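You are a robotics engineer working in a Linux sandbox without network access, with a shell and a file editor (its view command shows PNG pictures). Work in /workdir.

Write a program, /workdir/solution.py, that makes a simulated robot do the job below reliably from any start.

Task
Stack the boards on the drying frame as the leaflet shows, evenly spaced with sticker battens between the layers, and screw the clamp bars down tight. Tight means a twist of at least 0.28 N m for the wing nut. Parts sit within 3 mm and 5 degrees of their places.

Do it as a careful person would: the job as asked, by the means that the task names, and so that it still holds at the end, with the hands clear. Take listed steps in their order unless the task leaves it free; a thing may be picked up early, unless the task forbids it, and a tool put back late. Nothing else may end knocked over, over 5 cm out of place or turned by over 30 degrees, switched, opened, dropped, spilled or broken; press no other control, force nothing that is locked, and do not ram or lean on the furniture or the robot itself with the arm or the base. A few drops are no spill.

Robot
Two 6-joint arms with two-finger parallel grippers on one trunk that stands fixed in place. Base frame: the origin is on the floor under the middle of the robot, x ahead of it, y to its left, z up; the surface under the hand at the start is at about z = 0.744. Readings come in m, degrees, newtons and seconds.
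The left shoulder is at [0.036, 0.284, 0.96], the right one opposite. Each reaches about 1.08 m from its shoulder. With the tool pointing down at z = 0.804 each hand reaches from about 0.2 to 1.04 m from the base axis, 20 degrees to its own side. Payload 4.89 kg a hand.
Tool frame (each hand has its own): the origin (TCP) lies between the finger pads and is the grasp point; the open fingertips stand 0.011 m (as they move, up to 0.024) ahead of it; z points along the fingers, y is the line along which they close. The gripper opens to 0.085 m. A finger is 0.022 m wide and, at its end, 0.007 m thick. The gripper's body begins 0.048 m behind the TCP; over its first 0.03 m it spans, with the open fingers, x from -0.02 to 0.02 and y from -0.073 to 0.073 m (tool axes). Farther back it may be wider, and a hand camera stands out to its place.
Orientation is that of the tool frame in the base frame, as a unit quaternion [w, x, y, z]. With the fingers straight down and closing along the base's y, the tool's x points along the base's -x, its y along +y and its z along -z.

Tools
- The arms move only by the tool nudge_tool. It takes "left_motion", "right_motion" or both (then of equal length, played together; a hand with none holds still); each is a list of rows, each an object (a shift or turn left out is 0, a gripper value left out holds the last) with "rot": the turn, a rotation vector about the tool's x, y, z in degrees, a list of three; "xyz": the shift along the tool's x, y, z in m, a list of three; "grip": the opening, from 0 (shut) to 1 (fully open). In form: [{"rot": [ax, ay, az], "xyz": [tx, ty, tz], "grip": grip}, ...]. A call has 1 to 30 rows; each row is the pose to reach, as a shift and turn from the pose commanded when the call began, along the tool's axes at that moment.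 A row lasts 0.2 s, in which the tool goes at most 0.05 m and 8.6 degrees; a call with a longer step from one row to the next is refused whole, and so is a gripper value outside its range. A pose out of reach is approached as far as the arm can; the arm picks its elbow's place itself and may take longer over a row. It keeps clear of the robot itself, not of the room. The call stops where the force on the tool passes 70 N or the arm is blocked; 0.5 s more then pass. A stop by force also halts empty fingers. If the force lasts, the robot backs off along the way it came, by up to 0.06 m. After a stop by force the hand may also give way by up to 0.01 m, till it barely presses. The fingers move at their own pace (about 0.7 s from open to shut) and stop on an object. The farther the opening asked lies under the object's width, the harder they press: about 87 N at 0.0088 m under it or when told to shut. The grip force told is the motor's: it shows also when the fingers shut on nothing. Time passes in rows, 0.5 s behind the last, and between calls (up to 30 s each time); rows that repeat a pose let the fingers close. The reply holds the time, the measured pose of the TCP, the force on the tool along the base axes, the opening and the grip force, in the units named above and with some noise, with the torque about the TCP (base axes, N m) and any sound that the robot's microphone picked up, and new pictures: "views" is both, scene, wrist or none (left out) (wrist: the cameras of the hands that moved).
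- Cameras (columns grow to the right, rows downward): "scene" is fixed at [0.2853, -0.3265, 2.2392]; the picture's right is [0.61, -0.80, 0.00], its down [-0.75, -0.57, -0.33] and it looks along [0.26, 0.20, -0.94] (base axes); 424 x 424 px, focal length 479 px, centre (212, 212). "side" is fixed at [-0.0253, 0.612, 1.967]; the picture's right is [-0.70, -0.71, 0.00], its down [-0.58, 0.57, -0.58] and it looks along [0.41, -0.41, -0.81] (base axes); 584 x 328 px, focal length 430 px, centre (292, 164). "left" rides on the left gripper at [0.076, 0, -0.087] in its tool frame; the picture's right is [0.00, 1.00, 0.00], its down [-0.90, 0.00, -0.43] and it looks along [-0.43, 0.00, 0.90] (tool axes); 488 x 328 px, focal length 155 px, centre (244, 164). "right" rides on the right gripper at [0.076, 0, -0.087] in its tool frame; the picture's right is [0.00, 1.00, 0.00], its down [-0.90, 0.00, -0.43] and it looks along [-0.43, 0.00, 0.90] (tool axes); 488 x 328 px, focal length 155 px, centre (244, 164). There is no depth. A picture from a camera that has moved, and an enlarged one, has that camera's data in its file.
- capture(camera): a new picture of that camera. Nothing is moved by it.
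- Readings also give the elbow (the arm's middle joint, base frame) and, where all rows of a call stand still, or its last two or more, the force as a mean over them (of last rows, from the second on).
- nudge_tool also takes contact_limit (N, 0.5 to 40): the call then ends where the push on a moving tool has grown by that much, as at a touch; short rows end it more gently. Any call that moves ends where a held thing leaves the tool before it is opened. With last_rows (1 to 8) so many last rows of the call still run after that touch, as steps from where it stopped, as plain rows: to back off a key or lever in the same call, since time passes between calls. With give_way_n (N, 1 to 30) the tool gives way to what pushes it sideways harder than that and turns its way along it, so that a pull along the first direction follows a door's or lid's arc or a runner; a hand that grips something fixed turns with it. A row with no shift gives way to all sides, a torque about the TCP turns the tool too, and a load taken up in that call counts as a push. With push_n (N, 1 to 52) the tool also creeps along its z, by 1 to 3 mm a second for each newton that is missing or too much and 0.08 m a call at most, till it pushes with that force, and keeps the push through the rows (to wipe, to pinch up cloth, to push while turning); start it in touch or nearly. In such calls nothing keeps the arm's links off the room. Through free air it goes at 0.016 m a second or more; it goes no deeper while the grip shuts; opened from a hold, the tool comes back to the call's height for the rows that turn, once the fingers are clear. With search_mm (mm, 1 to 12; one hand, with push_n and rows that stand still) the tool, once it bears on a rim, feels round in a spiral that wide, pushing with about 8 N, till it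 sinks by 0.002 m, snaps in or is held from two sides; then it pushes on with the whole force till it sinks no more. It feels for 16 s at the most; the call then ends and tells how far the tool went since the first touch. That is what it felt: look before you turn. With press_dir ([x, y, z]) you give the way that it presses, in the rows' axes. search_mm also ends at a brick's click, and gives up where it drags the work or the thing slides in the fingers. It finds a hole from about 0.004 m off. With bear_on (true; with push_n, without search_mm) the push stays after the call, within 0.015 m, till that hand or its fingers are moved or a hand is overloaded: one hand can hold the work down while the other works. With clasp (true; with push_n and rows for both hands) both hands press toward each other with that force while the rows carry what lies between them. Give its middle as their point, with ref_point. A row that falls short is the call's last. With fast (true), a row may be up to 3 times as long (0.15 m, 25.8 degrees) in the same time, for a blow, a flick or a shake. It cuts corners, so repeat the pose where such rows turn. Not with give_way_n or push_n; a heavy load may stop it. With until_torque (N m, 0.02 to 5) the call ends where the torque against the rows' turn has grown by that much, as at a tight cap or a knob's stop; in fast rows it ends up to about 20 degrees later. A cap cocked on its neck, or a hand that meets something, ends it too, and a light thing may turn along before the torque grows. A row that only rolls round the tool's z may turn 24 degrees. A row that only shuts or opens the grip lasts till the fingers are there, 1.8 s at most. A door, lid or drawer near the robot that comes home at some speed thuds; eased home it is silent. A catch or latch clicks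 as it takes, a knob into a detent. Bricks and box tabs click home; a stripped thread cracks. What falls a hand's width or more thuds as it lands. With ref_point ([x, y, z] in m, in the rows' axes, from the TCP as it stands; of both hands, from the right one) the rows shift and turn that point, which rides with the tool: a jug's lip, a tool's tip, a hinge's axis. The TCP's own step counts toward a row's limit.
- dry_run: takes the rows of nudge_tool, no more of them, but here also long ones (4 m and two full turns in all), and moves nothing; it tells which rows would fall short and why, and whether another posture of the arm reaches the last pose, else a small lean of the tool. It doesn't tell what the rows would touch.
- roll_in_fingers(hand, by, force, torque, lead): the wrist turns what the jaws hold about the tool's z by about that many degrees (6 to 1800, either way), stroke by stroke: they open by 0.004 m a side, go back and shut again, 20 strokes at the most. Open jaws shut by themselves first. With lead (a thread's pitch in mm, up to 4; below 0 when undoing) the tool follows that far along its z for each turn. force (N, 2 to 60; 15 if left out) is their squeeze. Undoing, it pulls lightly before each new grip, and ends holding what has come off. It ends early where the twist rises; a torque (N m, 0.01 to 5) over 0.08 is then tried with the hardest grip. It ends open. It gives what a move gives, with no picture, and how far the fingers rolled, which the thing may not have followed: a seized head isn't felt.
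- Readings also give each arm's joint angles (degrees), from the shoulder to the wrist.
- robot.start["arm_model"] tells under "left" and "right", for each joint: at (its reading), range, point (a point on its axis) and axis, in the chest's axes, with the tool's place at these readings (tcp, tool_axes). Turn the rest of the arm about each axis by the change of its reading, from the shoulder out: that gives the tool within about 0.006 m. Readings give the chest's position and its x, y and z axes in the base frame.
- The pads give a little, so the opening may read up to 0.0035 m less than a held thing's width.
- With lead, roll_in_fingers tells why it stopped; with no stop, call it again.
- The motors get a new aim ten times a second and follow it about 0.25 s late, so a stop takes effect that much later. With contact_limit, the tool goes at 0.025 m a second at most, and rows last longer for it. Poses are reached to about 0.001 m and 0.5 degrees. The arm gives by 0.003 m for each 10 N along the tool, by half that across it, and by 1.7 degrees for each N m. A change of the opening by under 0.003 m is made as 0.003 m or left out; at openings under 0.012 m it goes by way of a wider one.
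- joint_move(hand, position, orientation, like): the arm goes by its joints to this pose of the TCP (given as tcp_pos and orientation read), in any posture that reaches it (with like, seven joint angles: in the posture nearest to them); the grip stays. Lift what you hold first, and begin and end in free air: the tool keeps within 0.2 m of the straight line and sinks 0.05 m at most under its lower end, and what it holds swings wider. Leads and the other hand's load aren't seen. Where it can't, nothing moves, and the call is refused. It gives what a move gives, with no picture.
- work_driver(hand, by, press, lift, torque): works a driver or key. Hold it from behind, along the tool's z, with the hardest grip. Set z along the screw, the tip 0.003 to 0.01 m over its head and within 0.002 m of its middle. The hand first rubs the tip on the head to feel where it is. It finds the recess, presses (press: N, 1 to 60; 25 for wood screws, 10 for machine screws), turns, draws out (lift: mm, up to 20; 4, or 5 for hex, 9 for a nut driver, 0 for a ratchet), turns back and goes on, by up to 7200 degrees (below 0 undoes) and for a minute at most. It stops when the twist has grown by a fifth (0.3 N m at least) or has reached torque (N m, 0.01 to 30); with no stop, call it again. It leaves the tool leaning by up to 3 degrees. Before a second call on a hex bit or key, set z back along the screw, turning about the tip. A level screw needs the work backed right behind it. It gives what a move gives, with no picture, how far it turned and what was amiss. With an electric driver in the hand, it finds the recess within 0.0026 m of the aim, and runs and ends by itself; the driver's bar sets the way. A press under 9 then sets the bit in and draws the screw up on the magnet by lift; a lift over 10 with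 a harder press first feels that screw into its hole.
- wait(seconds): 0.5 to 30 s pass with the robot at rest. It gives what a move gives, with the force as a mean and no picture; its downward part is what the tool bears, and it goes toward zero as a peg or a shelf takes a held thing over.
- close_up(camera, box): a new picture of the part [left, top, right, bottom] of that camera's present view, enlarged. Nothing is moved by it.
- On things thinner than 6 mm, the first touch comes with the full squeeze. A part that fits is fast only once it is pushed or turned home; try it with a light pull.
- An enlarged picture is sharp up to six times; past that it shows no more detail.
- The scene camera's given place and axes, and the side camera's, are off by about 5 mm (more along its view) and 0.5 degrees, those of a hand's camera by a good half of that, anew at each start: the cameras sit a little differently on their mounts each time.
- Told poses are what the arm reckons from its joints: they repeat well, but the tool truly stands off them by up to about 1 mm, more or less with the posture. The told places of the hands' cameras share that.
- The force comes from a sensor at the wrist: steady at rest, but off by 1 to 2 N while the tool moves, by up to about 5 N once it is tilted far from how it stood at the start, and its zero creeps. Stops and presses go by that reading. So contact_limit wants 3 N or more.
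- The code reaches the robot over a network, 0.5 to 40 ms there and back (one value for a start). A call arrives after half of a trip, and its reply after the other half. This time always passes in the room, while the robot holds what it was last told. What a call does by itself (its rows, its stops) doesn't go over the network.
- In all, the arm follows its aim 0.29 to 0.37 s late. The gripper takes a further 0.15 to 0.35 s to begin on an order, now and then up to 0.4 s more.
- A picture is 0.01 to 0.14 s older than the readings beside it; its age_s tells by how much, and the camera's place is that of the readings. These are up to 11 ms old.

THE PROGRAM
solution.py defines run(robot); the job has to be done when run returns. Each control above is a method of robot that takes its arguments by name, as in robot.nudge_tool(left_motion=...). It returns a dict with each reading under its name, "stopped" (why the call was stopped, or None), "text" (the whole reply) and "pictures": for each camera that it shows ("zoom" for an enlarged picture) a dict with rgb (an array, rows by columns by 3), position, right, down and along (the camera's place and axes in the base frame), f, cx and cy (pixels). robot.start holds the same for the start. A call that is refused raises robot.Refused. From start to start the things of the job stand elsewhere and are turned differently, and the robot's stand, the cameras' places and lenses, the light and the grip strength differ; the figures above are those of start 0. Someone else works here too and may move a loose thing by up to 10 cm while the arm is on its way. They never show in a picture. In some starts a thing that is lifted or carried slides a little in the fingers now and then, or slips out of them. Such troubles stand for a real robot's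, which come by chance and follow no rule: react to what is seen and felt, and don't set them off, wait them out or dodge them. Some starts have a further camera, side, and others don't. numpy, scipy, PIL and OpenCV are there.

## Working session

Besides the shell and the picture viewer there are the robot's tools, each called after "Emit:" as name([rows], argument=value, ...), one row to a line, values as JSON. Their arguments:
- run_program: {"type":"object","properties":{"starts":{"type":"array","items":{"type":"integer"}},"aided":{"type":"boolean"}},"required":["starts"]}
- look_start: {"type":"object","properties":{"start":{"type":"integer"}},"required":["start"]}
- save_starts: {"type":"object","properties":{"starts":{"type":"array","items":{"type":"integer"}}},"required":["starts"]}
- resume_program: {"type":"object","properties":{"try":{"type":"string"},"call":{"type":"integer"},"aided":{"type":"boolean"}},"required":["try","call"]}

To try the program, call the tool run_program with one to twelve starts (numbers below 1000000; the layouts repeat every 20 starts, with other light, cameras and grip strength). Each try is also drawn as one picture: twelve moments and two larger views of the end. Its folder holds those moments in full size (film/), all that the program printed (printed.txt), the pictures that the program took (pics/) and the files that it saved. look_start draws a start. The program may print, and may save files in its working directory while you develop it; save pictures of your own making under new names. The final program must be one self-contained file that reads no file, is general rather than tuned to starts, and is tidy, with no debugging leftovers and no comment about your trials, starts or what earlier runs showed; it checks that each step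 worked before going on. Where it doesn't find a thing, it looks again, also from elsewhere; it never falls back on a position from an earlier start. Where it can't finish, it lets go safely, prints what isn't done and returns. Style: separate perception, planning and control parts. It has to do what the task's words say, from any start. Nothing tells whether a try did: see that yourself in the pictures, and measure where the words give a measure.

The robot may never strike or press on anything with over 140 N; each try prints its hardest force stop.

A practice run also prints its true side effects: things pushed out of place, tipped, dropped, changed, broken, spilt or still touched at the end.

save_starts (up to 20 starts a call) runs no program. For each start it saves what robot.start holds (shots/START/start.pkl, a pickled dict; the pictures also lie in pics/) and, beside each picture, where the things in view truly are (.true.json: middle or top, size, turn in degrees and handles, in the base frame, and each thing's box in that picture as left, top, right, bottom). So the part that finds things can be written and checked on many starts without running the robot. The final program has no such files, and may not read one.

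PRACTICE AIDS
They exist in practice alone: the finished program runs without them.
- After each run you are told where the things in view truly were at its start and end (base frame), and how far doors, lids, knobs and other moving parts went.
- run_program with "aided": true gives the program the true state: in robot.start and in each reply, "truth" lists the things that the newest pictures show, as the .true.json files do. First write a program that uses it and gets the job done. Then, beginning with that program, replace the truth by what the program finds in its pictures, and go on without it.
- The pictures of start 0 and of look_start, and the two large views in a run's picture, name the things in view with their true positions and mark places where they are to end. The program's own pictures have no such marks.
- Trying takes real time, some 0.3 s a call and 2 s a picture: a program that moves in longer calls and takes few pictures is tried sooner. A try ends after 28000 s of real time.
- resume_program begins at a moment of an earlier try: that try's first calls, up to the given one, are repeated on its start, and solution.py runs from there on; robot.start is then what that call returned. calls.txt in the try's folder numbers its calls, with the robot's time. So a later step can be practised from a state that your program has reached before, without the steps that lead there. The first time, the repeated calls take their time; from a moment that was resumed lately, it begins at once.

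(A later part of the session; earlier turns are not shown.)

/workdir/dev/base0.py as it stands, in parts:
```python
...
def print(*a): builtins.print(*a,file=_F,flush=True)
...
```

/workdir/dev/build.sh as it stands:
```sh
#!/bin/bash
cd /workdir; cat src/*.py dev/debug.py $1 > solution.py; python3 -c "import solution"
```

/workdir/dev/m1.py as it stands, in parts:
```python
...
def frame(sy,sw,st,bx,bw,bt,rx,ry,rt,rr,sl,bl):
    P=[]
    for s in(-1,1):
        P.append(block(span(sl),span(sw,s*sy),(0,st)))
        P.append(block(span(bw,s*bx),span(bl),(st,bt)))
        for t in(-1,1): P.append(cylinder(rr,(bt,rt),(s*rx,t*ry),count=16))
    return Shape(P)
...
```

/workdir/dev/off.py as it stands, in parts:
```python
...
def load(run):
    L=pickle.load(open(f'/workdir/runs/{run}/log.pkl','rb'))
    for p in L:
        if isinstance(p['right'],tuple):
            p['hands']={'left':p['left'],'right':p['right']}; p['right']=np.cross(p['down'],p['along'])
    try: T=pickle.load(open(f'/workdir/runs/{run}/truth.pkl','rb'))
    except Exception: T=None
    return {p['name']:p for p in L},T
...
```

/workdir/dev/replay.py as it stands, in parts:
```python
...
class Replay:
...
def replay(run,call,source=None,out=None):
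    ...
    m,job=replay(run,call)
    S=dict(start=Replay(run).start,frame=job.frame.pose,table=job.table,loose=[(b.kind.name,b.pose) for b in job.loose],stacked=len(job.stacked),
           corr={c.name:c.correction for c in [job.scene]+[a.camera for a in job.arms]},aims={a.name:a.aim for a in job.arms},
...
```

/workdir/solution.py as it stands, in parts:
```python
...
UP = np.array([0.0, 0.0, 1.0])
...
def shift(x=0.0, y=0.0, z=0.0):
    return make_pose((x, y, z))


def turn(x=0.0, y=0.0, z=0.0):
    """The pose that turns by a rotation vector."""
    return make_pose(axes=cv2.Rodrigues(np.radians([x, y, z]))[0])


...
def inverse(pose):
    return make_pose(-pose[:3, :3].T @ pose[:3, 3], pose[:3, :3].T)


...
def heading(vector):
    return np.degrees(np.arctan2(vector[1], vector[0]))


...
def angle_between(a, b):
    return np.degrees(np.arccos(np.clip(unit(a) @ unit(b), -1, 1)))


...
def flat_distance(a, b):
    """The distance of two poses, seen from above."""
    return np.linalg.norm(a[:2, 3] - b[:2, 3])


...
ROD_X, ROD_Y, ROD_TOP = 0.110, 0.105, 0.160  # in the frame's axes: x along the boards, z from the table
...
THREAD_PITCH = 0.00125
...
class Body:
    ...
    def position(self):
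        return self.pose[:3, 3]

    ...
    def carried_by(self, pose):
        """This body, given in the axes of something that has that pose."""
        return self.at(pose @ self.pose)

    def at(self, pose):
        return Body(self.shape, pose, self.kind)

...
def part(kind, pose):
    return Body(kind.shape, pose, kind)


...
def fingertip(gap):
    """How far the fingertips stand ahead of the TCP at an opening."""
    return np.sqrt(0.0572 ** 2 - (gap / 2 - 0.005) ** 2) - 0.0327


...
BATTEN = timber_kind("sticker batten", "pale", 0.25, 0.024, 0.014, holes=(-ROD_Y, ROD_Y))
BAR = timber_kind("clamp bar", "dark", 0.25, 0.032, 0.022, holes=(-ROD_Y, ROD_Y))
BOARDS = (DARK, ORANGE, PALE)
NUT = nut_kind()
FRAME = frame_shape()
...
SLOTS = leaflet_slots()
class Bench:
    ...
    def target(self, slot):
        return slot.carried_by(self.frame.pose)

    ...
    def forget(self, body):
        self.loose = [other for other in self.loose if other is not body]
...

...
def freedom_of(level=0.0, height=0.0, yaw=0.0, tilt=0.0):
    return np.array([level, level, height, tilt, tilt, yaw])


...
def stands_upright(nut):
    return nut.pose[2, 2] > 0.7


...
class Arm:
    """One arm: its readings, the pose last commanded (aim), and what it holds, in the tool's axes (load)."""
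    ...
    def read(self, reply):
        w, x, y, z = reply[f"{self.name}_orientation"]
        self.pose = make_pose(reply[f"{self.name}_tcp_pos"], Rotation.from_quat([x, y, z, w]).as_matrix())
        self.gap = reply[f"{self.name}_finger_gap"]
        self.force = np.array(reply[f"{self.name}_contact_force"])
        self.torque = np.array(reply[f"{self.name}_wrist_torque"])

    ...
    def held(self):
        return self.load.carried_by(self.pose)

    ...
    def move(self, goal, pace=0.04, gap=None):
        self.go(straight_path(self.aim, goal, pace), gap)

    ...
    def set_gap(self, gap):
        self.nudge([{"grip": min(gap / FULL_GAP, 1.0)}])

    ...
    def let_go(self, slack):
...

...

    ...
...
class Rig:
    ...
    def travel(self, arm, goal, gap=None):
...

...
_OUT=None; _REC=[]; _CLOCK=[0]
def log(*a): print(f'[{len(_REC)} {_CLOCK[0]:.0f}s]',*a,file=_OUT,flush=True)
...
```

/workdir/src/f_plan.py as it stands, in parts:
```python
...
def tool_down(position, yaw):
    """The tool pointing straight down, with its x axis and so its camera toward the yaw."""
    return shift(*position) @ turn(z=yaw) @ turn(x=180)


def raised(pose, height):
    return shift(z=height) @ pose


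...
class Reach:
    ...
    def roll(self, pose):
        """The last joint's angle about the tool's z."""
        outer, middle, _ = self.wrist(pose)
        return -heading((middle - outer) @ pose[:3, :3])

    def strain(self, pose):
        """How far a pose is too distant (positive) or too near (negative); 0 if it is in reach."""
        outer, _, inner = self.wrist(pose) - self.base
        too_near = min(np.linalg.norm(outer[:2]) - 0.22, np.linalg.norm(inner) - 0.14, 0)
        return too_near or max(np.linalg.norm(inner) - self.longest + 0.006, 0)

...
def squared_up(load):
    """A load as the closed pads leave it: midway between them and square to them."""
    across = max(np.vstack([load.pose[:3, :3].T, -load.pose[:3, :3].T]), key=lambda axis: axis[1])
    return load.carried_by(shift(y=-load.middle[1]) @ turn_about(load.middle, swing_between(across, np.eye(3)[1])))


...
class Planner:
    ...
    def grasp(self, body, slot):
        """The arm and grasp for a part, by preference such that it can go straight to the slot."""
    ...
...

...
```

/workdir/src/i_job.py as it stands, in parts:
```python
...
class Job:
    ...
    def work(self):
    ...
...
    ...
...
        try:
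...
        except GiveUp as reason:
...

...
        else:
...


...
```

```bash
        """What a grasp costs in wrist turning, regripping and lack of room; infinite if it is impossible."""
        if not (arm.reach.allows(grasp.pose) and arm.reach.allows(raised(grasp.pose, 0.04))):
            return np.inf
        cost = abs(arm.reach.roll(grasp.pose) - arm.reach.roll(arm.aim)) / 300
        if self.release(arm, squared_up(body.carried_by(inverse(grasp.pose))), slot, grasp.pose) is None:
            cost += 8
        if cost >= bearable:
            return np.inf
        room = room_for_hand(arm.reach, grasp.pose, grasp.opening, self.bench.neighbours(body), self.bench.table)
        return cost + max(0, 0.002 - room) / 0.001 if room > -0.004 else np.inf

    def release(self, arm, load, slot, start):
        """The tool's pose that puts a load in its slot, or None if it is held unsuitably for that."""
        target = self.bench.target(slot)
        if load.kind is not slot.kind:
            return None
        if slot.kind is NUT:
            pose = self.over_rod(arm, slot, ROD_TOP, FIRST_ROLL) @ shift(*-load.position)
            square = angle_between(load.pose[:3, 2], -UP) < 3 and abs(load.pose[1, 1]) > 0.95
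            return pose if square and arm.reach.allows(pose) else None
        poses = [make_pose(target.middle, target.pose[:3, :3]) @ turn(z=flip) @ turn(x=over)
                 @ inverse(make_pose(load.middle, load.pose[:3, :3])) for flip in (0, 180) for over in (0, 180)]
        poses = [pose for pose in poses if angle_between(pose[:3, 2], -UP) < 33
                 and arm.reach.allows(pose) and arm.reach.allows(raised(pose, 0.12))]
        rolls = [arm.reach.roll(pose) for pose in poses]
        efforts = [abs(roll - arm.reach.roll(start)) + 0.3 * abs(roll) for roll in rolls]
        return poses[np.argmin(efforts)] if poses else None

    def over_rod(self, arm, slot, height, roll):
        """The tool on a rod's axis, at a height over the table, with its last joint at an angle."""
        pose = tool_down(apply(self.bench.frame.pose, (*slot.position[:2], height)), 180)
        return pose @ turn(z=roll - arm.reach.roll(pose))

    def resting_place(self, arm):
        """Where to put a load down, right side up if the grasp allows: the resting part and the tool's pose."""
        bench, held = self.bench, arm.held
        spots = held.position + 0.03 * np.array(list(itertools.product(range(-20, 21), range(-20, 21), [0])))
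        spots[:, 2] = bench.table
        spots = spots[np.min([body.clearance(spots) for body in bench.stack], axis=0) > 0.11]
        spots = sorted(spots, key=lambda spot: np.linalg.norm(spot - held.position))
        for upright, spot in itertools.product((True, False) if held.kind is NUT else (True,), spots):
            rests = [resting_nut(spot, yaw, upright, bench.table) if held.kind is NUT
                     else part(held.kind, shift(*spot) @ turn(z=yaw)) for yaw in self.yaws()]
            places = [(rest, settling_release(arm.load, rest)) for rest in rests if self.is_free(rest)]
            places.sort(key=lambda place: abs(arm.reach.roll(place[1]) - 0.7 * arm.reach.roll(arm.aim)))
            for rest, pose in places:
                if (arm.reach.allows(pose) and room_for_hand(arm.reach, pose, 0.06, [], bench.table) > 0.005
                        and room_for_hand(arm.reach, pose, arm.gap + 0.016, bench.neighbours(rest), bench.table) > 0.003
                        and self.rig.reaches(arm, pose)):
                    return rest, pose
        raise Setback(f"there is no free place for the {held.kind.name}")

    def yaws(self):
        return heading(self.bench.frame.pose[:, 0]) + np.arange(0, 360, 30)

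    def is_free(self, rest):
        margin, room = (0.07, 0.05) if rest.kind is NUT else (-0.01, 0.02)
        return (self.bench.margin_of(rest) > margin
                and all(room_between(rest, other, room) >= room for other in self.bench.neighbours(rest)))
''')
sub('src/f_plan.py','''ROLL_LIMIT = 168.0
WING_TIP_HEIGHT = 0.0153  # where the pads meet the wings, above the nut's underside
''','''ROLL_LIMIT = 168.0
FIRST_ROLL, LAST_ROLL = -160.0, 90.0  # the last joint where a nut meets its rod, and where each stroke ends
WING_TIP_HEIGHT = 0.0153  # where the pads meet the wings, above the nut's underside
WING_GRIP_DEPTH = 0.0137  # how far the fingertips reach down past the wings' tops
''')

# control
between('src/g_control.py','class Dropped(Setback):',None,'')
sub('src/g_control.py','class Camera:','''class Dropped(Setback):
    def __init__(self, body):
        super().__init__(f"the {body.kind.name} slipped out of the fingers")
        self.body = body


class Camera:''')
sub('src/g_control.py','''        reply = self.robot.close_up(camera=self.name, box=np.rint([*middle - half, *middle + half]).astype(int).tolist())
''','''        box = np.rint([*middle - half, *middle + half]).astype(int).tolist()
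        reply = self.robot.close_up(camera=self.name, box=box)
''')
sub('src/g_control.py','        self.aim, self.load = self.pose, None\n','        self.aim, self.load, self.empty_gap = self.pose, None, 0.0\n')
sub('src/g_control.py','if self.load and self.gap < self.load.kind.width - 0.0045:','if self.load and (self.gap < self.empty_gap + 0.001 or "left the tool" in reply["text"]):')
between('src/g_control.py','    def can_follow','    def follow','''    def can_follow(self, path):
        """Asks the robot whether a path is in reach and clear of itself."""
        poses = [path[int(index)] for index in np.linspace(0, len(path) - 1, 30)]
        return "fall short" not in self.robot.dry_run(**{f"{self.name}_motion": self.rows_for(poses)})["text"]

''')
between('src/g_control.py','    def lower_to','    def trim','''    def lower_to(self, goal, pace, limit=5.0, up=UP):
        """Lowers the tool gently to a pose's level, past brief touches; returns how far short of it it stops."""
        def short():
            return (self.pose[:3, 3] - goal[:3, 3]) @ up

        free, aim = self.force, shift(*-short() * up) @ self.aim
        for _ in range(3):
            touched = self.follow(straight_path(self.aim, aim, pace), contact_limit=limit)
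            if not touched or (self.force - free) @ up > 0.6 * limit or short() < 0.001:
                break
        return short()

''')
between('src/g_control.py','    def take(self',None,'''    def take(self, body, width):
        self.empty_gap = width - (NUT_SQUEEZE if body.kind is NUT else TIMBER_SQUEEZE)
        self.set_gap(self.empty_gap)
        if not -0.004 < self.gap - width < 0.003:
            self.set_gap(max(self.gap, width) + 0.006)
            raise Setback(f"the fingers did not close on the {body.kind.name}")
        self.load = squared_up(body.carried_by(inverse(self.pose)))

    def let_go(self, slack):
        self.load = None
        self.set_gap(self.gap + 2 * slack)

    def withdraw(self):
        self.move(self.aim @ shift(z=-0.028), pace=0.01)

    def roll(self, angle, swing, sink=0.0, gap=None, **options):
        """Turns the tool about its own axis, after setting the fingers."""
        count = int(np.ceil(abs(angle) / swing))
        rows = [{"rot": [0, 0, angle * i / count], "xyz": [0, 0, sink * i / count]} for i in range(1, count + 1)]
        return self.nudge(([{"grip": gap / FULL_GAP}] if gap else []) + rows, **options)

    def wind(self, angle, swing):
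        """Screws the nut between the fingers on, stroke by stroke; returns what is left when it resists."""
        while angle > 1:
            if self.reach.roll(self.aim) > LAST_ROLL - 5:
                if self.roll(-180, 22.5, gap=NUT.width + 0.011):
                    raise Setback("the hand could not turn back round the nut")
            stroke = min(angle, LAST_ROLL - self.reach.roll(self.aim), 29 * swing)
            gap = NUT.width - NUT_SQUEEZE if self.gap > NUT.width + 0.003 else None
            stopped = self.roll(stroke, swing, stroke / 360 * THREAD_PITCH, gap, until_torque=SEATED_TWIST)
            log("  stroke", round(stroke), round(self.reach.roll(self.pose), 1), self.force, self.torque, self.gap, self.pose[:3, 3])
            if self.gap < NUT.width - 0.004:
                raise Setback("the fingers lost the nut's wings")
            if stopped or self.torque[2] > SEATED_TWIST:
                break
            angle -= stroke
        return angle

    def twist_tight(self):
        """Turns a nut on in small steps; tells whether its twist came to be that of a tight one."""
        for _ in range(10):
            if self.torque[2] > TIGHT_TWIST:
                return True
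            self.roll(0.8, 1)
            log("  twist", round(self.reach.roll(self.pose), 1), self.force, self.torque, self.gap)
        return False


class Rig:
    """Both arms, of which one works while the other is parked."""

    def __init__(self, robot, bench):
        self.bench = bench
        self.arms = [Arm(robot, "right"), Arm(robot, "left")]
        self.working = self.arms[0]

    def arms_by_distance(self, *points):
        return sorted(self.arms, key=lambda arm: np.linalg.norm(points - arm.reach.base, axis=1).sum())

    def route(self, arm, goal):
        return arm.reach.route(arm.aim, goal, self.bench.ceiling, arm.load)

    def reaches(self, arm, goal):
        return arm.can_follow(self.route(arm, goal))

    def park(self, *arms):
        for arm in sorted(arms, key=lambda arm: arm is not self.working):
            if flat_distance(arm.pose, arm.rest_pose) > 0.02:
                arm.go(self.route(arm, arm.rest_pose))

    def travel(self, arm, goal, gap=None):
        self.park(*(other for other in self.arms if other is not arm))
        self.working = arm
        arm.go(self.route(arm, goal), gap)

    def hover(self, arm, point, height, yaw=None, back=0.0):
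        """Brings a hand's camera over a point, with empty fingers out of its way."""
        yaw = heading(arm.aim[:, 0]) if yaw is None else yaw
        self.travel(arm, arm.reach.lookout(point + height * UP, yaw, arm.aim, back))
        if not arm.load and arm.gap < FULL_GAP - 0.005:
            arm.set_gap(FULL_GAP)
''')
sub('src/g_control.py','''class Setback(Exception):''','''TIMBER_SQUEEZE, NUT_SQUEEZE = 0.008, 0.0058  # how far under a part's width the fingers are told to close
SEATED_TWIST, TIGHT_TWIST = 0.2, 0.5  # N m; the task asks for 0.28


class Setback(Exception):''')
EOF
rm src/h_job.py
cat > src/h_scout.py <<'EOF'


# ======================================================================================
# Perception on the move: bringing the cameras to where they are needed
# ======================================================================================

PLACE_TOLERANCE, TURN_TOLERANCE = 0.0016, 1.5


class Scout:
    """Keeps the bench's picture of the work up to date."""

    def __init__(self, robot, bench, rig):
        self.bench, self.rig = bench, rig
        self.scene = Camera(robot, "scene")
        self.palette = Palette()

    def lookouts(self):
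        """Views with the area that they cover: first the scene camera's, then those of a sweep with each hand."""
        self.rig.park(*self.rig.arms)
        yield self.scene.tiles(), WORK_AREA
        for arm in self.rig.arms:
            for x, y in ((0.35, 0.45), (0.75, 0.45), (0.75, 0.12), (0.38, 0.12)):
                spot = np.array([x, y * np.sign(arm.reach.base[1]), self.bench.table])
                self.rig.hover(arm, spot, 0.36, 180)
                yield [arm.camera.view_of(spot[None], 0.35)], area_round(spot, 0.4)

    def survey(self):
        bench = self.bench
        for count, (views, area) in enumerate(self.lookouts()):
            fit = find_frame(views, area, bench.table)
            if fit and fit.support > 0.5:
                break
        else:
            raise Setback("the drying frame was not found")
        bench.frame = fit.body
        for arm in self.rig.arms:
            self.calibrate(arm)
        if count == 0:
            self.scene.correction = shift(*(bench.frame.position - fit.body.position) @ views[0].pose[:3, :3])
        views, area = next(self.lookouts())
        self.palette.learn([find for find in self.scan(views, area, BATTEN) if find.merit > 0.17])
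        bodies = bench.loose + [bench.frame]
        bench.outline = cv2.convexHull(np.float32(np.vstack([body.corners[:, :2] for body in bodies])))
        self.scan(views, area, NUT)
        log("loose", [(b.kind.name[:3], b.position[:2].round(2).tolist()) for b in bench.loose])

    def calibrate(self, arm):
        """Finds how a hand's camera sits on its mount, and with that the frame's place and the table's height."""
        bench, side, views = self.bench, np.sign(arm.reach.base[1]), []
        for yaw, pitch, distance, aside in ((-80, 0, 0.24, 0), (0, 0, 0.27, 0.12), (0, -22, 0.22, 0),
                                            (0, 0, 0.19, -0.08), (80, 20, 0.21, 0), (80, -18, 0.24, 0)):
            pose = tool_down(bench.frame.position + 0.06 * UP, 180 + side * yaw) @ turn(y=pitch)
            self.rig.travel(arm, arm.reach.within(pose @ shift(-0.02, side * aside, -distance)))
            views.append(arm.camera.view_of(bench.frame.corners, 0.02))
        fit = find_frame(views[1:2], area_round(bench.frame.position, 0.3), bench.table)
        fit = fit and calibrate_camera(views, fit.body)
        if not fit or fit.support < 0.7:
            raise Setback(f"the {arm.name} hand's views of the frame disagree")
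        log("calibrated", arm.name, fit.support, fit.body.position, heading(fit.body.pose[:, 0]), fit.correction[:3, 3], rotation_vector(fit.correction))
        arm.camera.correction = arm.camera.correction @ fit.correction
        bench.frame, bench.table = fit.body, fit.body.position[2]

    def locate_frame(self, arm):
        """Measures the frame's place anew from where the hand is; returns the view."""
        bench = self.bench
        view = arm.camera.view_of(bench.frame.corners, 0.02)
        view.screens += [arm.held] if arm.load else []
        for guess in self.frame_guesses(view):
            parts = [body.carried_by(guess.pose) for body in bench.filled.values()]
            fit = fit_edges([view], guess, freedom_of(0.002, 0, 0.5), parts)
            log("  frame", round(fit.support, 2), delta(bench.frame.pose, fit.body.pose))
            if fit.support > 0.58:
                bench.frame = fit.body
                return view
        raise Setback("the frame is not where it was")

    def frame_guesses(self, view):
        bench = self.bench
        yield bench.frame
        yield fit_edges([view], bench.frame, freedom_of(0.012, 0, 4), bench.stack[1:]).body
        fit = find_frame([view], area_round(bench.frame.position, 0.35), bench.table)
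        if fit:
            yield fit.body.at(fit.body.pose @ turn(z=180 * (fit.body.pose[:3, 0] @ bench.frame.pose[:3, 0] < 0)))

    def scan(self, views, area, kind):
        """Finds the nuts, or else all timber, on an area of the table, and notes what has come or gone."""
        bench = self.bench
        if kind is NUT:
            finds = find_nuts(views, area, bench.table, bench.stack)
            finds = [find for find in finds if bench.margin_of(find.body) > -0.17]
        else:
            finds = find_planks(views, area, bench.table, self.palette, bench.stack)
        sure = [find.body for find in finds if find.whole and find.merit > 0.15]

        def stays(body):
            if (body.kind is NUT) != (kind is NUT):
                return True
            inside = ((body.corners[:, :2] > area[0] + 0.02) & (body.corners[:, :2] < area[1] - 0.02)).all()
            gone = (inside and share_shown(views, body, bench.stack) > 0.95
                    and not any(overlap(body, find.body) for find in finds))
            return not gone and not any(overlap(body, other) for other in sure)

        bench.loose = sure + [body for body in bench.loose if stays(body)]
        return finds

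    def candidates(self, slot):
        """The loose parts for a slot, each freshly measured from close by."""
        for hint in self.hints(slot):
            if self.bench.misses_on(hint) < 3:
                arm = self.rig.arms_by_distance(hint.position, self.bench.target(slot).position)[0]
                body = self.inspect_nut(arm, hint) if hint.kind is NUT else self.inspect_timber(arm, hint)
                if body and self.bench.misses_on(body) < 3:
                    yield body

    def hints(self, slot):
        """Where parts for a slot were last seen, and then where a new search shows some."""
        def remoteness(body):
            return flat_distance(body.pose, self.rig.working.pose) + (self.bench.misses_on(body) > 1)

        yield from sorted((body for body in self.bench.loose if body.kind is slot.kind), key=remoteness)
        for views, area in self.lookouts():
            yield from (find.body for find in self.scan(views, area, slot.kind) if find.body.kind is slot.kind)

    def inspect_timber(self, arm, hint):
        for margin in (0.04, 0.13, 0.04, 0.08):
            self.rig.hover(arm, hint.position, 0.26, heading(hint.pose[:, 0]))
            view = arm.camera.view_of(hint.corners, margin)
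            finds = self.scan([view], area_round(hint.position, 0.24 + margin), hint.kind)
            finds = [find for find in finds if find.body.kind is hint.kind]
            if finds:
                find = min(finds, key=lambda find: flat_distance(find.body.pose, hint.pose))
                log("  inspect", hint.kind.name, hint.position, "->", find.body.position, round(heading(find.body.pose[:, 0]), 1), round(find.merit, 2), find.whole)
                if find.whole and flat_distance(find.body.pose, hint.pose) < 0.03:
                    return find.body
                hint = find.body
            elif margin > 0.1:
                break
        return None

    def inspect_nut(self, arm, hint):
        bench = self.bench
        away = unit((hint.position - bench.frame.position) * (1, 1, 0))
        self.rig.hover(arm, hint.position + 0.04 * away, 0.22, back=0.06)
        finds = self.scan([arm.camera.view_of(hint.corners, 0.12)], area_round(hint.position, 0.16), NUT)
        for nut in sorted((find.body for find in finds), key=lambda nut: flat_distance(nut.pose, hint.pose)):
            fit = fit_resting_nut([arm.camera.view_of(nut.corners, 0.02)], nut, bench.table, bench.stack)
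            log("  nut", [round(f.merit, 2) for f in finds], stands_upright(nut), nut.position, round(fit.support, 2), delta(nut.pose, fit.body.pose))
            bench.forget(nut)
            if fit.support > 0.7:
                bench.loose.append(fit.body)
                return fit.body
        return None

    def confirm(self, arm, body):
        """Makes sure, from just over a part, that it still lies where it was measured."""
        view = arm.camera.view_of(body.corners, 0.02)
        freedom = freedom_of(0.001, 0.001) if body.kind is NUT else (0.001, 0.002, 0, 0, 0, 0.5)
        fit = fit_edges([view], body, freedom, self.bench.neighbours(body))
        log("  still there", round(fit.support, 2), round(fit.end_support, 2), delta(body.pose, fit.body.pose))
        if fit.support < 0.45 or fit.end_support < 0.25 or flat_distance(fit.body.pose, body.pose) > 0.003:
            raise Setback(f"the {body.kind.name} is no longer where it was")

    def check_load(self, arm):
        """Measures how the load sits in the fingers; returns how far any corner of it has slid."""
        held = arm.held
        view = arm.camera.view_of(held.points, 0.015)
        freedom = np.array((0.002, 0.0003, 0.002, 1, 6, 3) if held.kind is NUT else (0.003, 0.0005, 0.002, 0.3, 2, 0.3))
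        fit = fit_edges([view], held, freedom)
        for widening in (2, 4):
            if fit.support < 0.85 or fit.end_support < 0.5:
                wider = fit_edges([view], held, freedom * (widening, 1, widening, 1, widening, 1)).body
                fit = max(fit, fit_edges([view], wider, freedom), key=lambda fit: fit.support + fit.end_support / 4)
        log("  load", round(fit.support, 2), round(fit.end_support, 2), delta(held.pose, fit.body.pose), "gap", arm.gap)
        if fit.support > 0.55:
            arm.load = fit.body.carried_by(inverse(arm.pose))
        return np.linalg.norm(arm.held.corners - held.corners, axis=1).max()

    def audit(self, arm):
        """Checks the uppermost boards and what lies on them; parts out of place count as loose again."""
        bench = self.bench
        level = max((slot.position[2] for slot in bench.filled if slot.kind in BOARDS), default=0)
        self.rig.hover(arm, bench.frame.position, level + 0.25)
        view = self.locate_frame(arm)
        for slot in [slot for slot in bench.filled if slot.position[2] >= level and slot.kind is not NUT]:
            target = bench.target(slot)
            others = [bench.frame] + [bench.target(other) for other in bench.filled if other is not slot]
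            fit = fit_edges([view], target, (0.003, 0.002, 0, 0, 0, 1), others)
            if fit.support < 0.8 or fit.end_support < 0.5:
                wider = fit_edges([view], target, (0.012, 0.006, 0, 0, 0, 3), others).body
                fit = max(fit, fit_edges([view], wider, (0.003, 0.002, 0, 0, 0, 1), others), key=lambda fit: fit.support)
            distance, angle = offset_from(target, fit.body)
            log("  RESULT", slot.kind.name, round(fit.support, 2), round(fit.end_support, 2), delta(target.pose, fit.body.pose))
            leeway = 1 if slot.kind in BOARDS else 1.6  # the rods hold a drilled piece
            if fit.support < 0.6 or distance > leeway * PLACE_TOLERANCE or angle > TURN_TOLERANCE:
                del bench.filled[slot]
                bench.strays.append(fit.body)

    def nut_on_rod(self, arm, slot):
        """The nut on a rod as it stands now."""
        bench = self.bench
        expected = bench.filled[slot].carried_by(bench.frame.pose)
        others = [bench.target(other) for other in bench.filled if other is not slot]
        fit = fit_edges([arm.camera.view_of(expected.corners, 0.02)], expected, freedom_of(0.0005, 0.001, 15), others)
        log("  nut on rod", round(fit.support, 2), delta(expected.pose, fit.body.pose))
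        if fit.support < 0.55:
            raise Setback("a wing nut is not on its rod as it was left")
        return fit.body
EOF
cat > src/i_job.py <<'EOF'


# ======================================================================================
# The job
# ======================================================================================

TRIES = 8


class GiveUp(Exception):
    """A step failed again and again."""


class Job:
    def __init__(self, robot):
        self.robot = robot
        self.bench = Bench()
        self.rig = Rig(robot, self.bench)
        self.scout = Scout(robot, self.bench, self.rig)
        self.planner = Planner(self.bench, self.rig)
        self.tight = set()

    def work(self):
        self.persist(self.scout.survey)
        for _ in range(3 * len(SLOTS)):
            if not self.bench.open_slots:
                break
            self.persist(self.fill_next_slot)
        else:
            raise GiveUp("parts do not stay in their places")
        for slot in 2 * SLOTS[-len(RODS):]:
            self.persist(self.tighten, slot)
        self.persist(self.scout.audit, self.rig.working)

    def persist(self, step, *arguments):
        for _ in range(TRIES):
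            try:
                if self.rig.working.load:
                    self.put_down(self.rig.working)
                return step(*arguments)
            except (Setback, self.robot.Refused) as setback:
                reason = str(setback)
                print("Setback:", reason)
                log("SETBACK", reason, self.rig.working.pose[:3, 3])
                if isinstance(setback, Dropped):
                    self.bench.strays.append(setback.body)
                    log("DROPPED", setback.body.position, snapshots(self, setback.body))
        raise GiveUp(reason)

    def fill_next_slot(self):
        slot = self.bench.open_slots[0]
        log("SLOT", SLOTS.index(slot), slot.kind.name)
        arm = self.fetch(slot)
        if slot.kind is NUT:
            self.screw_on(arm, slot)
        else:
            self.place(arm, slot)
            self.scout.audit(arm)

    def fetch(self, slot):
        """Picks up a part for the slot. One that lies awkwardly is first put down afresh. Returns the arm."""
        for _ in range(5):
            for body in self.scout.candidates(slot):
                arm, grasp = self.planner.grasp(body, slot)
                if grasp:
                    break
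            else:
                raise GiveUp(f"no {slot.kind.name} was found that the fingers can get at")
            self.pick(arm, body, grasp)
            if self.planner.release(arm, arm.load, slot, arm.aim) is not None:
                return arm
            self.put_down(arm)
        raise Setback(f"the {slot.kind.name} could not be turned right side up")

    def pick(self, arm, body, grasp):
        self.rig.travel(arm, shift(*0.04 * grasp.way_out) @ grasp.pose, grasp.opening)
        self.bench.misses.append(grasp.pose)
        self.scout.confirm(arm, body)
        if arm.lower_to(grasp.pose, 0.0035, up=grasp.way_out) > 0.003:
            raise Setback(f"the fingers met something beside the {body.kind.name}")
        arm.trim(raised(grasp.pose, arm.pose[2, 3] - grasp.pose[2, 3]))
        arm.take(body, grasp.width)
        self.bench.misses.pop()
        self.bench.forget(body)
        arm.move(raised(arm.aim, 0.004), pace=0.002)
        self.scout.check_load(arm)

    def put_down(self, arm):
        rest, pose = self.planner.resting_place(arm)
        log("  put down", rest.position, pose[:3, 2], round(arm.reach.roll(pose)))
        self.lift(arm)
        self.rig.travel(arm, raised(pose, 0.025))
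        self.scout.check_load(arm)
        pose = settling_release(arm.load, rest)
        arm.move(raised(pose, 0.012), pace=0.007)
        short = arm.lower_to(pose, 0.002)
        log("  down", round(short, 4), arm.force)
        arm.let_go(0.008 if rest.kind is NUT else 0.004)
        self.bench.loose.append(rest)
        arm.withdraw()

    def lift(self, arm):
        """Lifts a load gently out from among its neighbours, or off the rods."""
        near_stack = room_between(arm.held, self.bench.frame) < 0.025
        height = self.bench.table + (ROD_TOP + 0.005 if near_stack else 0.04) - arm.held.corners[:, 2].min()
        if height > 0:
            arm.move(raised(arm.aim, height), pace=0.006 if near_stack else 0.012)

    def release_pose(self, arm, slot):
        pose = self.planner.release(arm, arm.load, slot, arm.aim)
        if pose is None:
            raise Setback(f"the {slot.kind.name} has turned in the fingers")
        return pose

    def line_up(self, arm, slot, height):
        """Holds the load at a height over its slot, going by how it sits in the fingers there."""
        for _ in range(3):
            arm.move(raised(self.release_pose(arm, slot), height), pace=0.02)
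            if self.scout.check_load(arm) < 0.003:
                break
        arm.trim(raised(self.release_pose(arm, slot), height))

    def bring_over(self, arm, slot):
        """Carries a piece of timber to just over its slot, or over the tips of its rods."""
        goal, rods = self.release_pose(arm, slot), ROD_TOP - slot.position[2]
        inward = shift(*(self.bench.frame.position - goal[:3, 3]) * (0.6, 0.6, 0))
        self.lift(arm)
        self.rig.travel(arm, arm.reach.within(inward @ raised(goal, rods + 0.06)))
        self.scout.check_load(arm)
        self.scout.locate_frame(arm)
        arm.move(raised(self.release_pose(arm, slot), rods + 0.03))
        self.line_up(arm, slot, 0.025 if slot.kind in BOARDS else rods + 0.008)

    def lower_into(self, arm, slot):
        """Lowers a piece of timber till it bears; tells whether that is in its slot."""
        goal = self.release_pose(arm, slot)
        on_rods = raised(goal, ROD_TOP - slot.position[2] - 0.01)
        if slot.kind not in BOARDS and arm.pose[2, 3] > on_rods[2, 3] and arm.lower_to(on_rods, 0.0015) > 0.003:
            log("  no entry", arm.force, arm.torque, delta(on_rods, arm.pose))
            return False
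        if arm.lower_to(raised(goal, 0.003), 0.005, limit=8) < 0.001 and slot.kind in BOARDS:
            arm.trim(raised(goal, 0.003))
        short = arm.lower_to(goal, 0.001)
        log("  seat", round(short, 4), arm.force, arm.torque, delta(goal, arm.pose))
        if short > 0.002:
            self.scout.check_load(arm)
        return offset_from(self.bench.target(slot), arm.held)[0] < 0.005

    def place(self, arm, slot):
        distance, angle = offset_from(self.bench.target(slot), arm.held)
        nearly_there = distance < 0.02 and angle < 5
        for _ in range(3):
            if nearly_there:
                self.line_up(arm, slot, 0.004)
            else:
                self.bring_over(arm, slot)
            if self.lower_into(arm, slot):
                arm.let_go(0.0025)
                self.bench.filled[slot] = slot
                return arm.withdraw()
        raise Setback(f"the {slot.kind.name} does not go down into its place")

    def screw_on(self, arm, slot):
        """Starts the held nut on its rod and runs it down to just over the clamp bar."""
        bench = self.bench
        if not any(self.start_thread(arm, slot) for _ in range(3)):
            raise Setback("the wing nut does not take to its thread")
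        load, travel = arm.load, arm.held.position[2] - bench.target(slot).position[2] - 0.0005
        arm.let_go(0.0055)
        try:
            arm.move(self.planner.over_rod(arm, slot, arm.pose[2, 3] - bench.table, arm.reach.roll(arm.pose)))
            arm.wind(360 * travel / THREAD_PITCH, swing=22.5)
        finally:
            bench.filled[slot] = load.carried_by(inverse(bench.frame.pose) @ arm.pose)
        arm.let_go(0.0055)
        arm.withdraw()

    def start_thread(self, arm, slot):
        """Turns the held nut onto its rod; tells whether it then withstands a light pull."""
        self.lift(arm)
        outward = unit((self.bench.target(slot).position - self.bench.frame.position) * (1, 1, 0))
        self.rig.hover(arm, self.bench.target(slot).position + 0.04 * outward, 0.16, heading(outward))
        self.scout.check_load(arm)
        self.scout.locate_frame(arm)
        self.rig.travel(arm, raised(self.release_pose(arm, slot), 0.02))
        self.line_up(arm, slot, 0.005)
        goal = self.release_pose(arm, slot)
        arm.lower_to(raised(goal, -0.006), 0.001, limit=4)
        log("  on rod", arm.force, delta(goal, arm.pose))
        axis = (arm.load.position * (1, 1, 0)).tolist()
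        crossed = arm.roll(LAST_ROLL - FIRST_ROLL, 8.4, push_n=4, until_torque=SEATED_TWIST, ref_point=axis)
        log("  started", arm.force, arm.torque, arm.pose[:3, 3] - goal[:3, 3])
        if crossed:
            arm.roll(FIRST_ROLL - 5 - arm.reach.roll(arm.pose), 8.55, ref_point=axis)
        started = arm.aim = arm.pose
        arm.follow(straight_path(started, raised(started, 0.004), 0.001))
        log("  pulled", arm.force, arm.torque, arm.pose[:3, 3] - goal[:3, 3])
        if arm.pose[2, 3] - started[2, 3] > 0.0017:
            return False
        arm.move(raised(started, 0.001), pace=0.0015)
        return True

    def tighten(self, slot):
        bench = self.bench
        arm = self.rig.arms_by_distance(bench.target(slot).position)[0]
        log("TIGHTEN", SLOTS.index(slot), arm.name)
        self.rig.hover(arm, (bench.target(slot).position + bench.frame.position) / 2, 0.27)
        self.scout.locate_frame(arm)
        nut = self.scout.nut_on_rod(arm, slot)
        roll = wrap(arm.reach.roll(nut.pose @ turn(x=180)) + 30, 180) - 30
        height = bench.filled[slot].position[2] + NUT.height - WING_GRIP_DEPTH + fingertip(NUT.width)
        pose = self.planner.over_rod(arm, slot, height, roll)
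        self.rig.travel(arm, raised(pose, 0.025), NUT.width + 0.012)
        if arm.lower_to(pose, 0.004) > 0.003:
            raise Setback("the fingers met something beside the wing nut")
        load = nut.carried_by(inverse(arm.pose))
        try:
            for _ in range(6):
                arm.wind(360, swing=2.1)
                if arm.twist_tight():
                    return self.tight.add(slot)
            raise Setback("the wing nut does not get tight")
        finally:
            bench.filled[slot] = load.carried_by(inverse(bench.frame.pose) @ arm.pose)
            arm.set_gap(NUT.width + 0.012)
            arm.withdraw()

    def leave(self):
        """Puts down what is still held and takes the hands away."""
        try:
            self.persist(self.rig.park, *self.rig.arms)
        except GiveUp as reason:
            print("The hands could not be cleared:", reason)

    def report(self):
        missing = [slot.kind.name for slot in self.bench.open_slots]
        if missing or len(self.tight) < len(RODS):
            print(f"Not done. Not in place: {', '.join(missing) or 'nothing'}. Tight wing nuts: {len(self.tight)}.")
        else:
            print("The stack is built and all wing nuts are tight.")


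def run(robot):
    job = Job(robot)
    try:
        job.work()
    except GiveUp as reason:
        print("Giving up:", reason)
        log("GIVEUP", reason)
    job.leave()
    job.report()
EOF
python3 - <<'EOF'
def sub(f,a,b):
    s=open(f).read(); assert s.count(a)==1,(f,a,s.count(a)); open(f,'w').write(s.replace(a,b))
sub('/workdir/src/c_models.py','''        self.outline = None ''','''        self.strays = []  # parts that fell or lie out of place, each where it was last seen
        self.outline = None ''')
sub('/workdir/src/c_models.py','''        self.loose = [other for other in self.loose if other is not body]

''','''        self.loose = [other for other in self.loose if other is not body]
        self.strays = [other for other in self.strays if other is not body]

''')
sub('/workdir/src/h_scout.py','''        for hint in self.hints(slot):
''','''        for stray in list(self.bench.strays):
            if offset_from(self.bench.target(slot), stray)[0] < 0.02 and slot.kind is not NUT and not self.bench.misses_on(stray):
                yield stray
            else:
                self.bench.forget(stray)
                self.bench.loose.append(part(stray.kind, shift(*stray.position[:2], self.bench.table) @ turn(z=heading(stray.pose[:, 0]))))
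        for hint in self.hints(slot):
''')
EOF
cat >> dev/debug.py <<'EOF'
def snapshots(job,body):
    arm=job.rig.working; p=np.array([*body.position[:2],job.bench.table]); yaw=heading(arm.aim[:,0]); n=len(_REC)
    for a,b in ((0,0.13),(0,-0.13),(0.1,0)):
        try:
            job.rig.hover(arm,apply(shift(*p)@turn(z=yaw),(a,b,0)),0.36,yaw); arm.camera.view_of(p[None]+0.04*UP,0.27)
        except Setback as e: log('snap',e)
    return n,len(_REC)
EOF
dev/build.sh
```

```text
(no output)
```

```bash
cd /workdir && cat > dev/ed.py <<'EOF'
def sub(f,a,b):
    f='/workdir/'+f; s=open(f).read(); assert s.count(a)==1,(f,a,s.count(a)); open(f,'w').write(s.replace(a,b))
def between(f,a,b,new):
    f='/workdir/'+f; s=open(f).read(); assert s.count(a)==1,(f,a,s.count(a)); i=s.index(a); j=s.index(b,i) if b else len(s); open(f,'w').write(s[:i]+new+s[j:])
EOF
python3 - <<'EOF'
import sys; sys.path.insert(0,'/workdir/dev')
from ed import *
between('src/f_plan.py','    def over_rod','    def resting_place','')
sub('src/f_plan.py','self.over_rod(arm, slot, ROD_TOP, FIRST_ROLL) @','arm.reach.rolled((*target.position[:2], self.bench.table + ROD_TOP), FIRST_ROLL) @')
sub('src/f_plan.py','    def strain(self','''    def rolled(self, position, roll):
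        """The tool pointing straight down, with the last joint at that angle."""
        pose = tool_down(position, 180)
        return pose @ turn(z=roll - self.roll(pose))

    def strain(self''')
between('src/i_job.py','        load, travel = arm.load','    def start_thread','''        reach, travel = arm.load.position[2], arm.held.position[2] - bench.target(slot).position[2] - 0.0005
        axis = arm.reach.rolled(arm.held.position + reach * UP, arm.reach.roll(arm.pose))
        arm.let_go(0.0055)
        try:
            arm.move(axis)
            arm.wind(360 * travel / THREAD_PITCH, swing=22.5)
        finally:
            self.leave_nut(arm, slot, reach)

    def leave_nut(self, arm, slot, reach):
        """Notes how the nut stands, its underside that far ahead of the TCP, and takes the fingers off it."""
        nut = inverse(self.bench.frame.pose) @ arm.pose @ shift(z=reach)
        self.bench.filled[slot] = part(NUT, shift(*slot.position[:2], nut[2, 3]) @ turn(z=heading(nut[:, 0])))
        arm.set_gap(NUT.width + 0.012)
        arm.withdraw()

''')
between('src/i_job.py','        height = bench.filled[slot].position[2] + NUT','        self.rig.travel(arm, raised(pose, 0.025), NUT','''        reach = NUT.height - WING_GRIP_DEPTH + fingertip(NUT.width)
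        pose = arm.reach.rolled(nut.position + reach * UP, roll)
''')
sub('src/i_job.py','        load = nut.carried_by(inverse(arm.pose))\n','')
between('src/i_job.py','            bench.filled[slot] = load.carried_by','    def leave(self)','''            self.leave_nut(arm, slot, reach)

''')
sub('src/h_scout.py','freedom_of(0.0005, 0.001, 15)','freedom_of(0.001, 0.0005, 15)')
EOF
cat > dev/resume.py <<'EOF'

def _resume_job(robot):
    S=_pickle.load(open('/workdir/tmp/state.pkl','rb')); now=robot.start; robot.start=S['start']
    job=Job(robot); b=job.bench; K={k.name:k for k in BOARDS+(BATTEN,BAR,NUT)}
    b.frame=Body(FRAME,S['frame']); b.table=S['table']; b.loose=[part(K[n],p) for n,p in S['loose']]; b.strays=[part(K[n],p) for n,p in S.get('strays',[])]
    b.filled={SLOTS[i]:SLOTS[i].at(p) for i,p in S['filled']} if 'filled' in S else {s:s for s in SLOTS[:S['stacked']]}; b.outline=S['table_top']
    for c in [job.scout.scene]+[a.camera for a in job.rig.arms]: c.correction=S['corr'][c.name]
    for a in job.rig.arms: a.read(now); a.aim=S['aims'][a.name]
    job.rig.working=max(job.rig.arms,key=lambda a:flat_distance(a.pose,a.rest_pose))
    for k in job.scout.palette.tints: job.scout.palette.tints[k]=S['tints'][k.name]
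    job.scout.survey=lambda:None
    return job
def _run(robot):
    job=_resume_job(robot)
    try: job.work()
    except GiveUp as e: log('GIVEUP',e)
    _after(job); job.leave(); job.report()
def _after(job): pass
EOF
python3 - <<'EOF'
s=open('/workdir/dev/replay.py').read()
i=s.index("    S=dict(start")
s=s[:i]+'''    b=job.bench
    S=dict(start=Replay(run).start,frame=b.frame.pose,table=b.table,loose=[(x.kind.name,x.pose) for x in b.loose],strays=[(x.kind.name,x.pose) for x in b.strays],
           filled=[(m.SLOTS.index(s),x.pose) for s,x in b.filled.items()],
           corr={c.name:c.correction for c in [job.scout.scene]+[a.camera for a in job.rig.arms]},aims={a.name:a.aim for a in job.rig.arms},
           tints={k.name:v for k,v in job.scout.palette.tints.items()},table_top=b.outline)
    pickle.dump(S,open('/workdir/tmp/state.pkl','wb')); print(m._OUT.getvalue()[-600:])
'''
open('/workdir/dev/replay.py','w').write(s)
EOF
cp tmp/state.pkl tmp/state_013_486.pkl
cat > dev/r1.py <<'EOF'
def _after(job):
    def twist(self):
        for _ in range(25):
            self.roll(1,1); log("  over", round(self.reach.roll(self.pose), 1), self.force, self.torque, self.gap)
        return True
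    Arm.twist_tight=twist
    if len(job.tight)==4: job.tighten(SLOTS[-1])
EOF
dev/build.sh "dev/resume.py dev/r1.py"
cat > dev/t6.py <<'EOF'
import sys,time; sys.path.insert(0,'/workdir')
import solution as m, pickle
from solution import *
m._OUT=sys.stdout
start,R=pickle.load(open('/workdir/runs/013_start2/rec.pkl','rb'))
class Fake:
    start=R[484][2]
    def dry_run(s,**k): return {'text':'every row'}
job=m._resume_job(Fake())
for nut in [b for b in job.bench.loose if b.kind is NUT]:
    t=time.time(); print(nut.position,stands_upright(nut),heading(nut.pose[:,2]))
    arm,g=job.planner.grasp(nut,SLOTS[-4]); print(time.time()-t)
    if not g: continue
    keep=arm.pose,arm.aim
    arm.pose=arm.aim=g.pose; arm.load=squared_up(nut.carried_by(inverse(g.pose))); arm.gap=g.width
    job.bench.forget(nut)
    rest,pose=job.planner.resting_place(arm); print('  rest',rest.position,stands_upright(rest),pose[:3,2],arm.reach.roll(pose),time.time()-t, angle_between(arm.load.carried_by(pose).pose[:3,2],UP))
    arm.pose,arm.aim=keep; arm.load=None
EOF
python3 dev/t6.py
```

```text
[ 0.4836 -0.2022  0.7486] False 104.841203839157
[0 0s]   grasp 8.66 right [-0.0175 -0.0002  0.0261] [ 0.1469 -0.5544 -0.8192] 0.055799999999999995 room 0.0029 roll 109
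0.07093167304992676
  rest [ 0.5136 -0.2922  0.7396] True [ 0.0139  0.7014 -0.7126] 59.26978527455398 0.11593079566955566 10.449999999999969
[0.4485 0.0415 0.7486] False 86.77003007562494
[0 0s]   grasp 8.39 right [-0.0177 -0.0007  0.0213] [-0.0193 -0.3415 -0.9397] 0.055799999999999995 room 0.0196 roll 139
0.041817426681518555
  rest [0.5385 0.2515 0.7396] True [ 0.668  -0.4035 -0.6252] -89.72291887603288 0.13550043106079102 18.699999999999974
[ 0.5555 -0.2161  0.7486] False 77.4477945934561
[0 0s]   grasp 12.33 right [-0.0176  0.0011  0.0093] [ 0.0743  0.3338 -0.9397] 0.055799999999999995 room 0.009 roll -77
0.21370744705200195
  rest [ 0.5555 -0.3061  0.7486] False [ 0.1768  0.2928 -0.9397] -68.22052450786543 2.391470193862915 90.0
[ 0.4514 -0.0169  0.7396] True 0.0
[0 0s]   grasp 0.03 right [ 0.     -0.      0.0302] [-0.  0. -1.] 0.055799999999999995 room 0.025 roll 31
0.02851557731628418
  rest [ 0.5114 -0.2869  0.7396] True [ 0.  0. -1.] 31.019853405811922 0.09109783172607422 0.0
```

Emit:
resume_program(try="013_start2", call=486)

```text
start 2: the program ran to its end; ended at 1570 s after 480 calls; force stops 0; side effects: none; picture: runs/017_start2/film.png
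truly, at the start (base frame, m): drying frame middle [0.667, -0.024, 0.819], turned -91.0 degrees; dark board middle [0.476, 0.349, 0.749], turned -95.0 degrees; dark board middle [0.779, 0.31, 0.749], turned -91.0 degrees; dark board middle [0.458, -0.443, 0.749], turned -93.0 degrees; sticker batten middle [0.603, -0.374, 0.747], turned 86.0 degrees; sticker batten middle [0.675, -0.35, 0.747], turned -92.0 degrees; orange board middle [0.554, 0.375, 0.749], turned 92.0 degrees; orange board middle [0.696, 0.301, 0.749], turned -95.0 degrees; orange board middle [0.931, 0.332, 0.749], turned -93.0 degrees; sticker batten middle [0.724, -0.38, 0.747], turned -89.0 degrees; sticker batten middle [0.772, -0.393, 0.747], turned -92.0 degrees; pale board middle [0.624, 0.295, 0.749], turned -90.0 degrees; pale board middle [0.843, 0.277, 0.749], turned -89.0 degrees; pale board middle [0.53, -0.409, 0.749], turned -87.0 degrees; clamp bar middle [0.824, -0.39, 0.751], turned -92.0 degrees; clamp bar middle [0.881, -0.351, 0.751], turned -91.0 degrees
truly, at the end (base frame, m): drying frame middle [0.666, -0.024, 0.819], turned -91.0 degrees; dark board middle [0.604, -0.022, 0.795], turned -91.0 degrees; dark board middle [0.666, -0.024, 0.795], turned -91.0 degrees; dark board middle [0.729, -0.026, 0.795], turned -91.0 degrees; sticker batten middle [0.669, 0.087, 0.811], turned 179.0 degrees; sticker batten middle [0.665, -0.134, 0.811], turned 179.0 degrees; orange board middle [0.604, -0.024, 0.827], turned 89.0 degrees; orange board middle [0.668, -0.024, 0.827], turned -91.0 degrees; orange board middle [0.73, -0.026, 0.827], turned -91.0 degrees; sticker batten middle [0.664, -0.135, 0.842], turned -1.0 degrees; sticker batten middle [0.669, 0.086, 0.843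], turned -1.0 degrees; pale board middle [0.666, -0.024, 0.859], turned -91.0 degrees; pale board middle [0.604, -0.023, 0.859], turned -91.0 degrees; pale board middle [0.728, -0.026, 0.858], turned -91.0 degrees; clamp bar middle [0.669, 0.086, 0.879], turned -1.0 degrees; clamp bar middle [0.664, -0.134, 0.878], turned 179.0 degrees
Setback: the fingers did not close on the wing nut
Setback: the fingers did not close on the wing nut
Setback: the wing nut has turned in the fingers
Setback: the wing nut has turned in the fingers
Setback: the wing nut has turned in the fingers
Setback: the wing nut has turned in the fingers
Setback: the wing nut has turned in the fingers
Setback: the fingers did not close on the wing nut
Not done. Not in place: wing nut. Tight wing nuts: 0.
```

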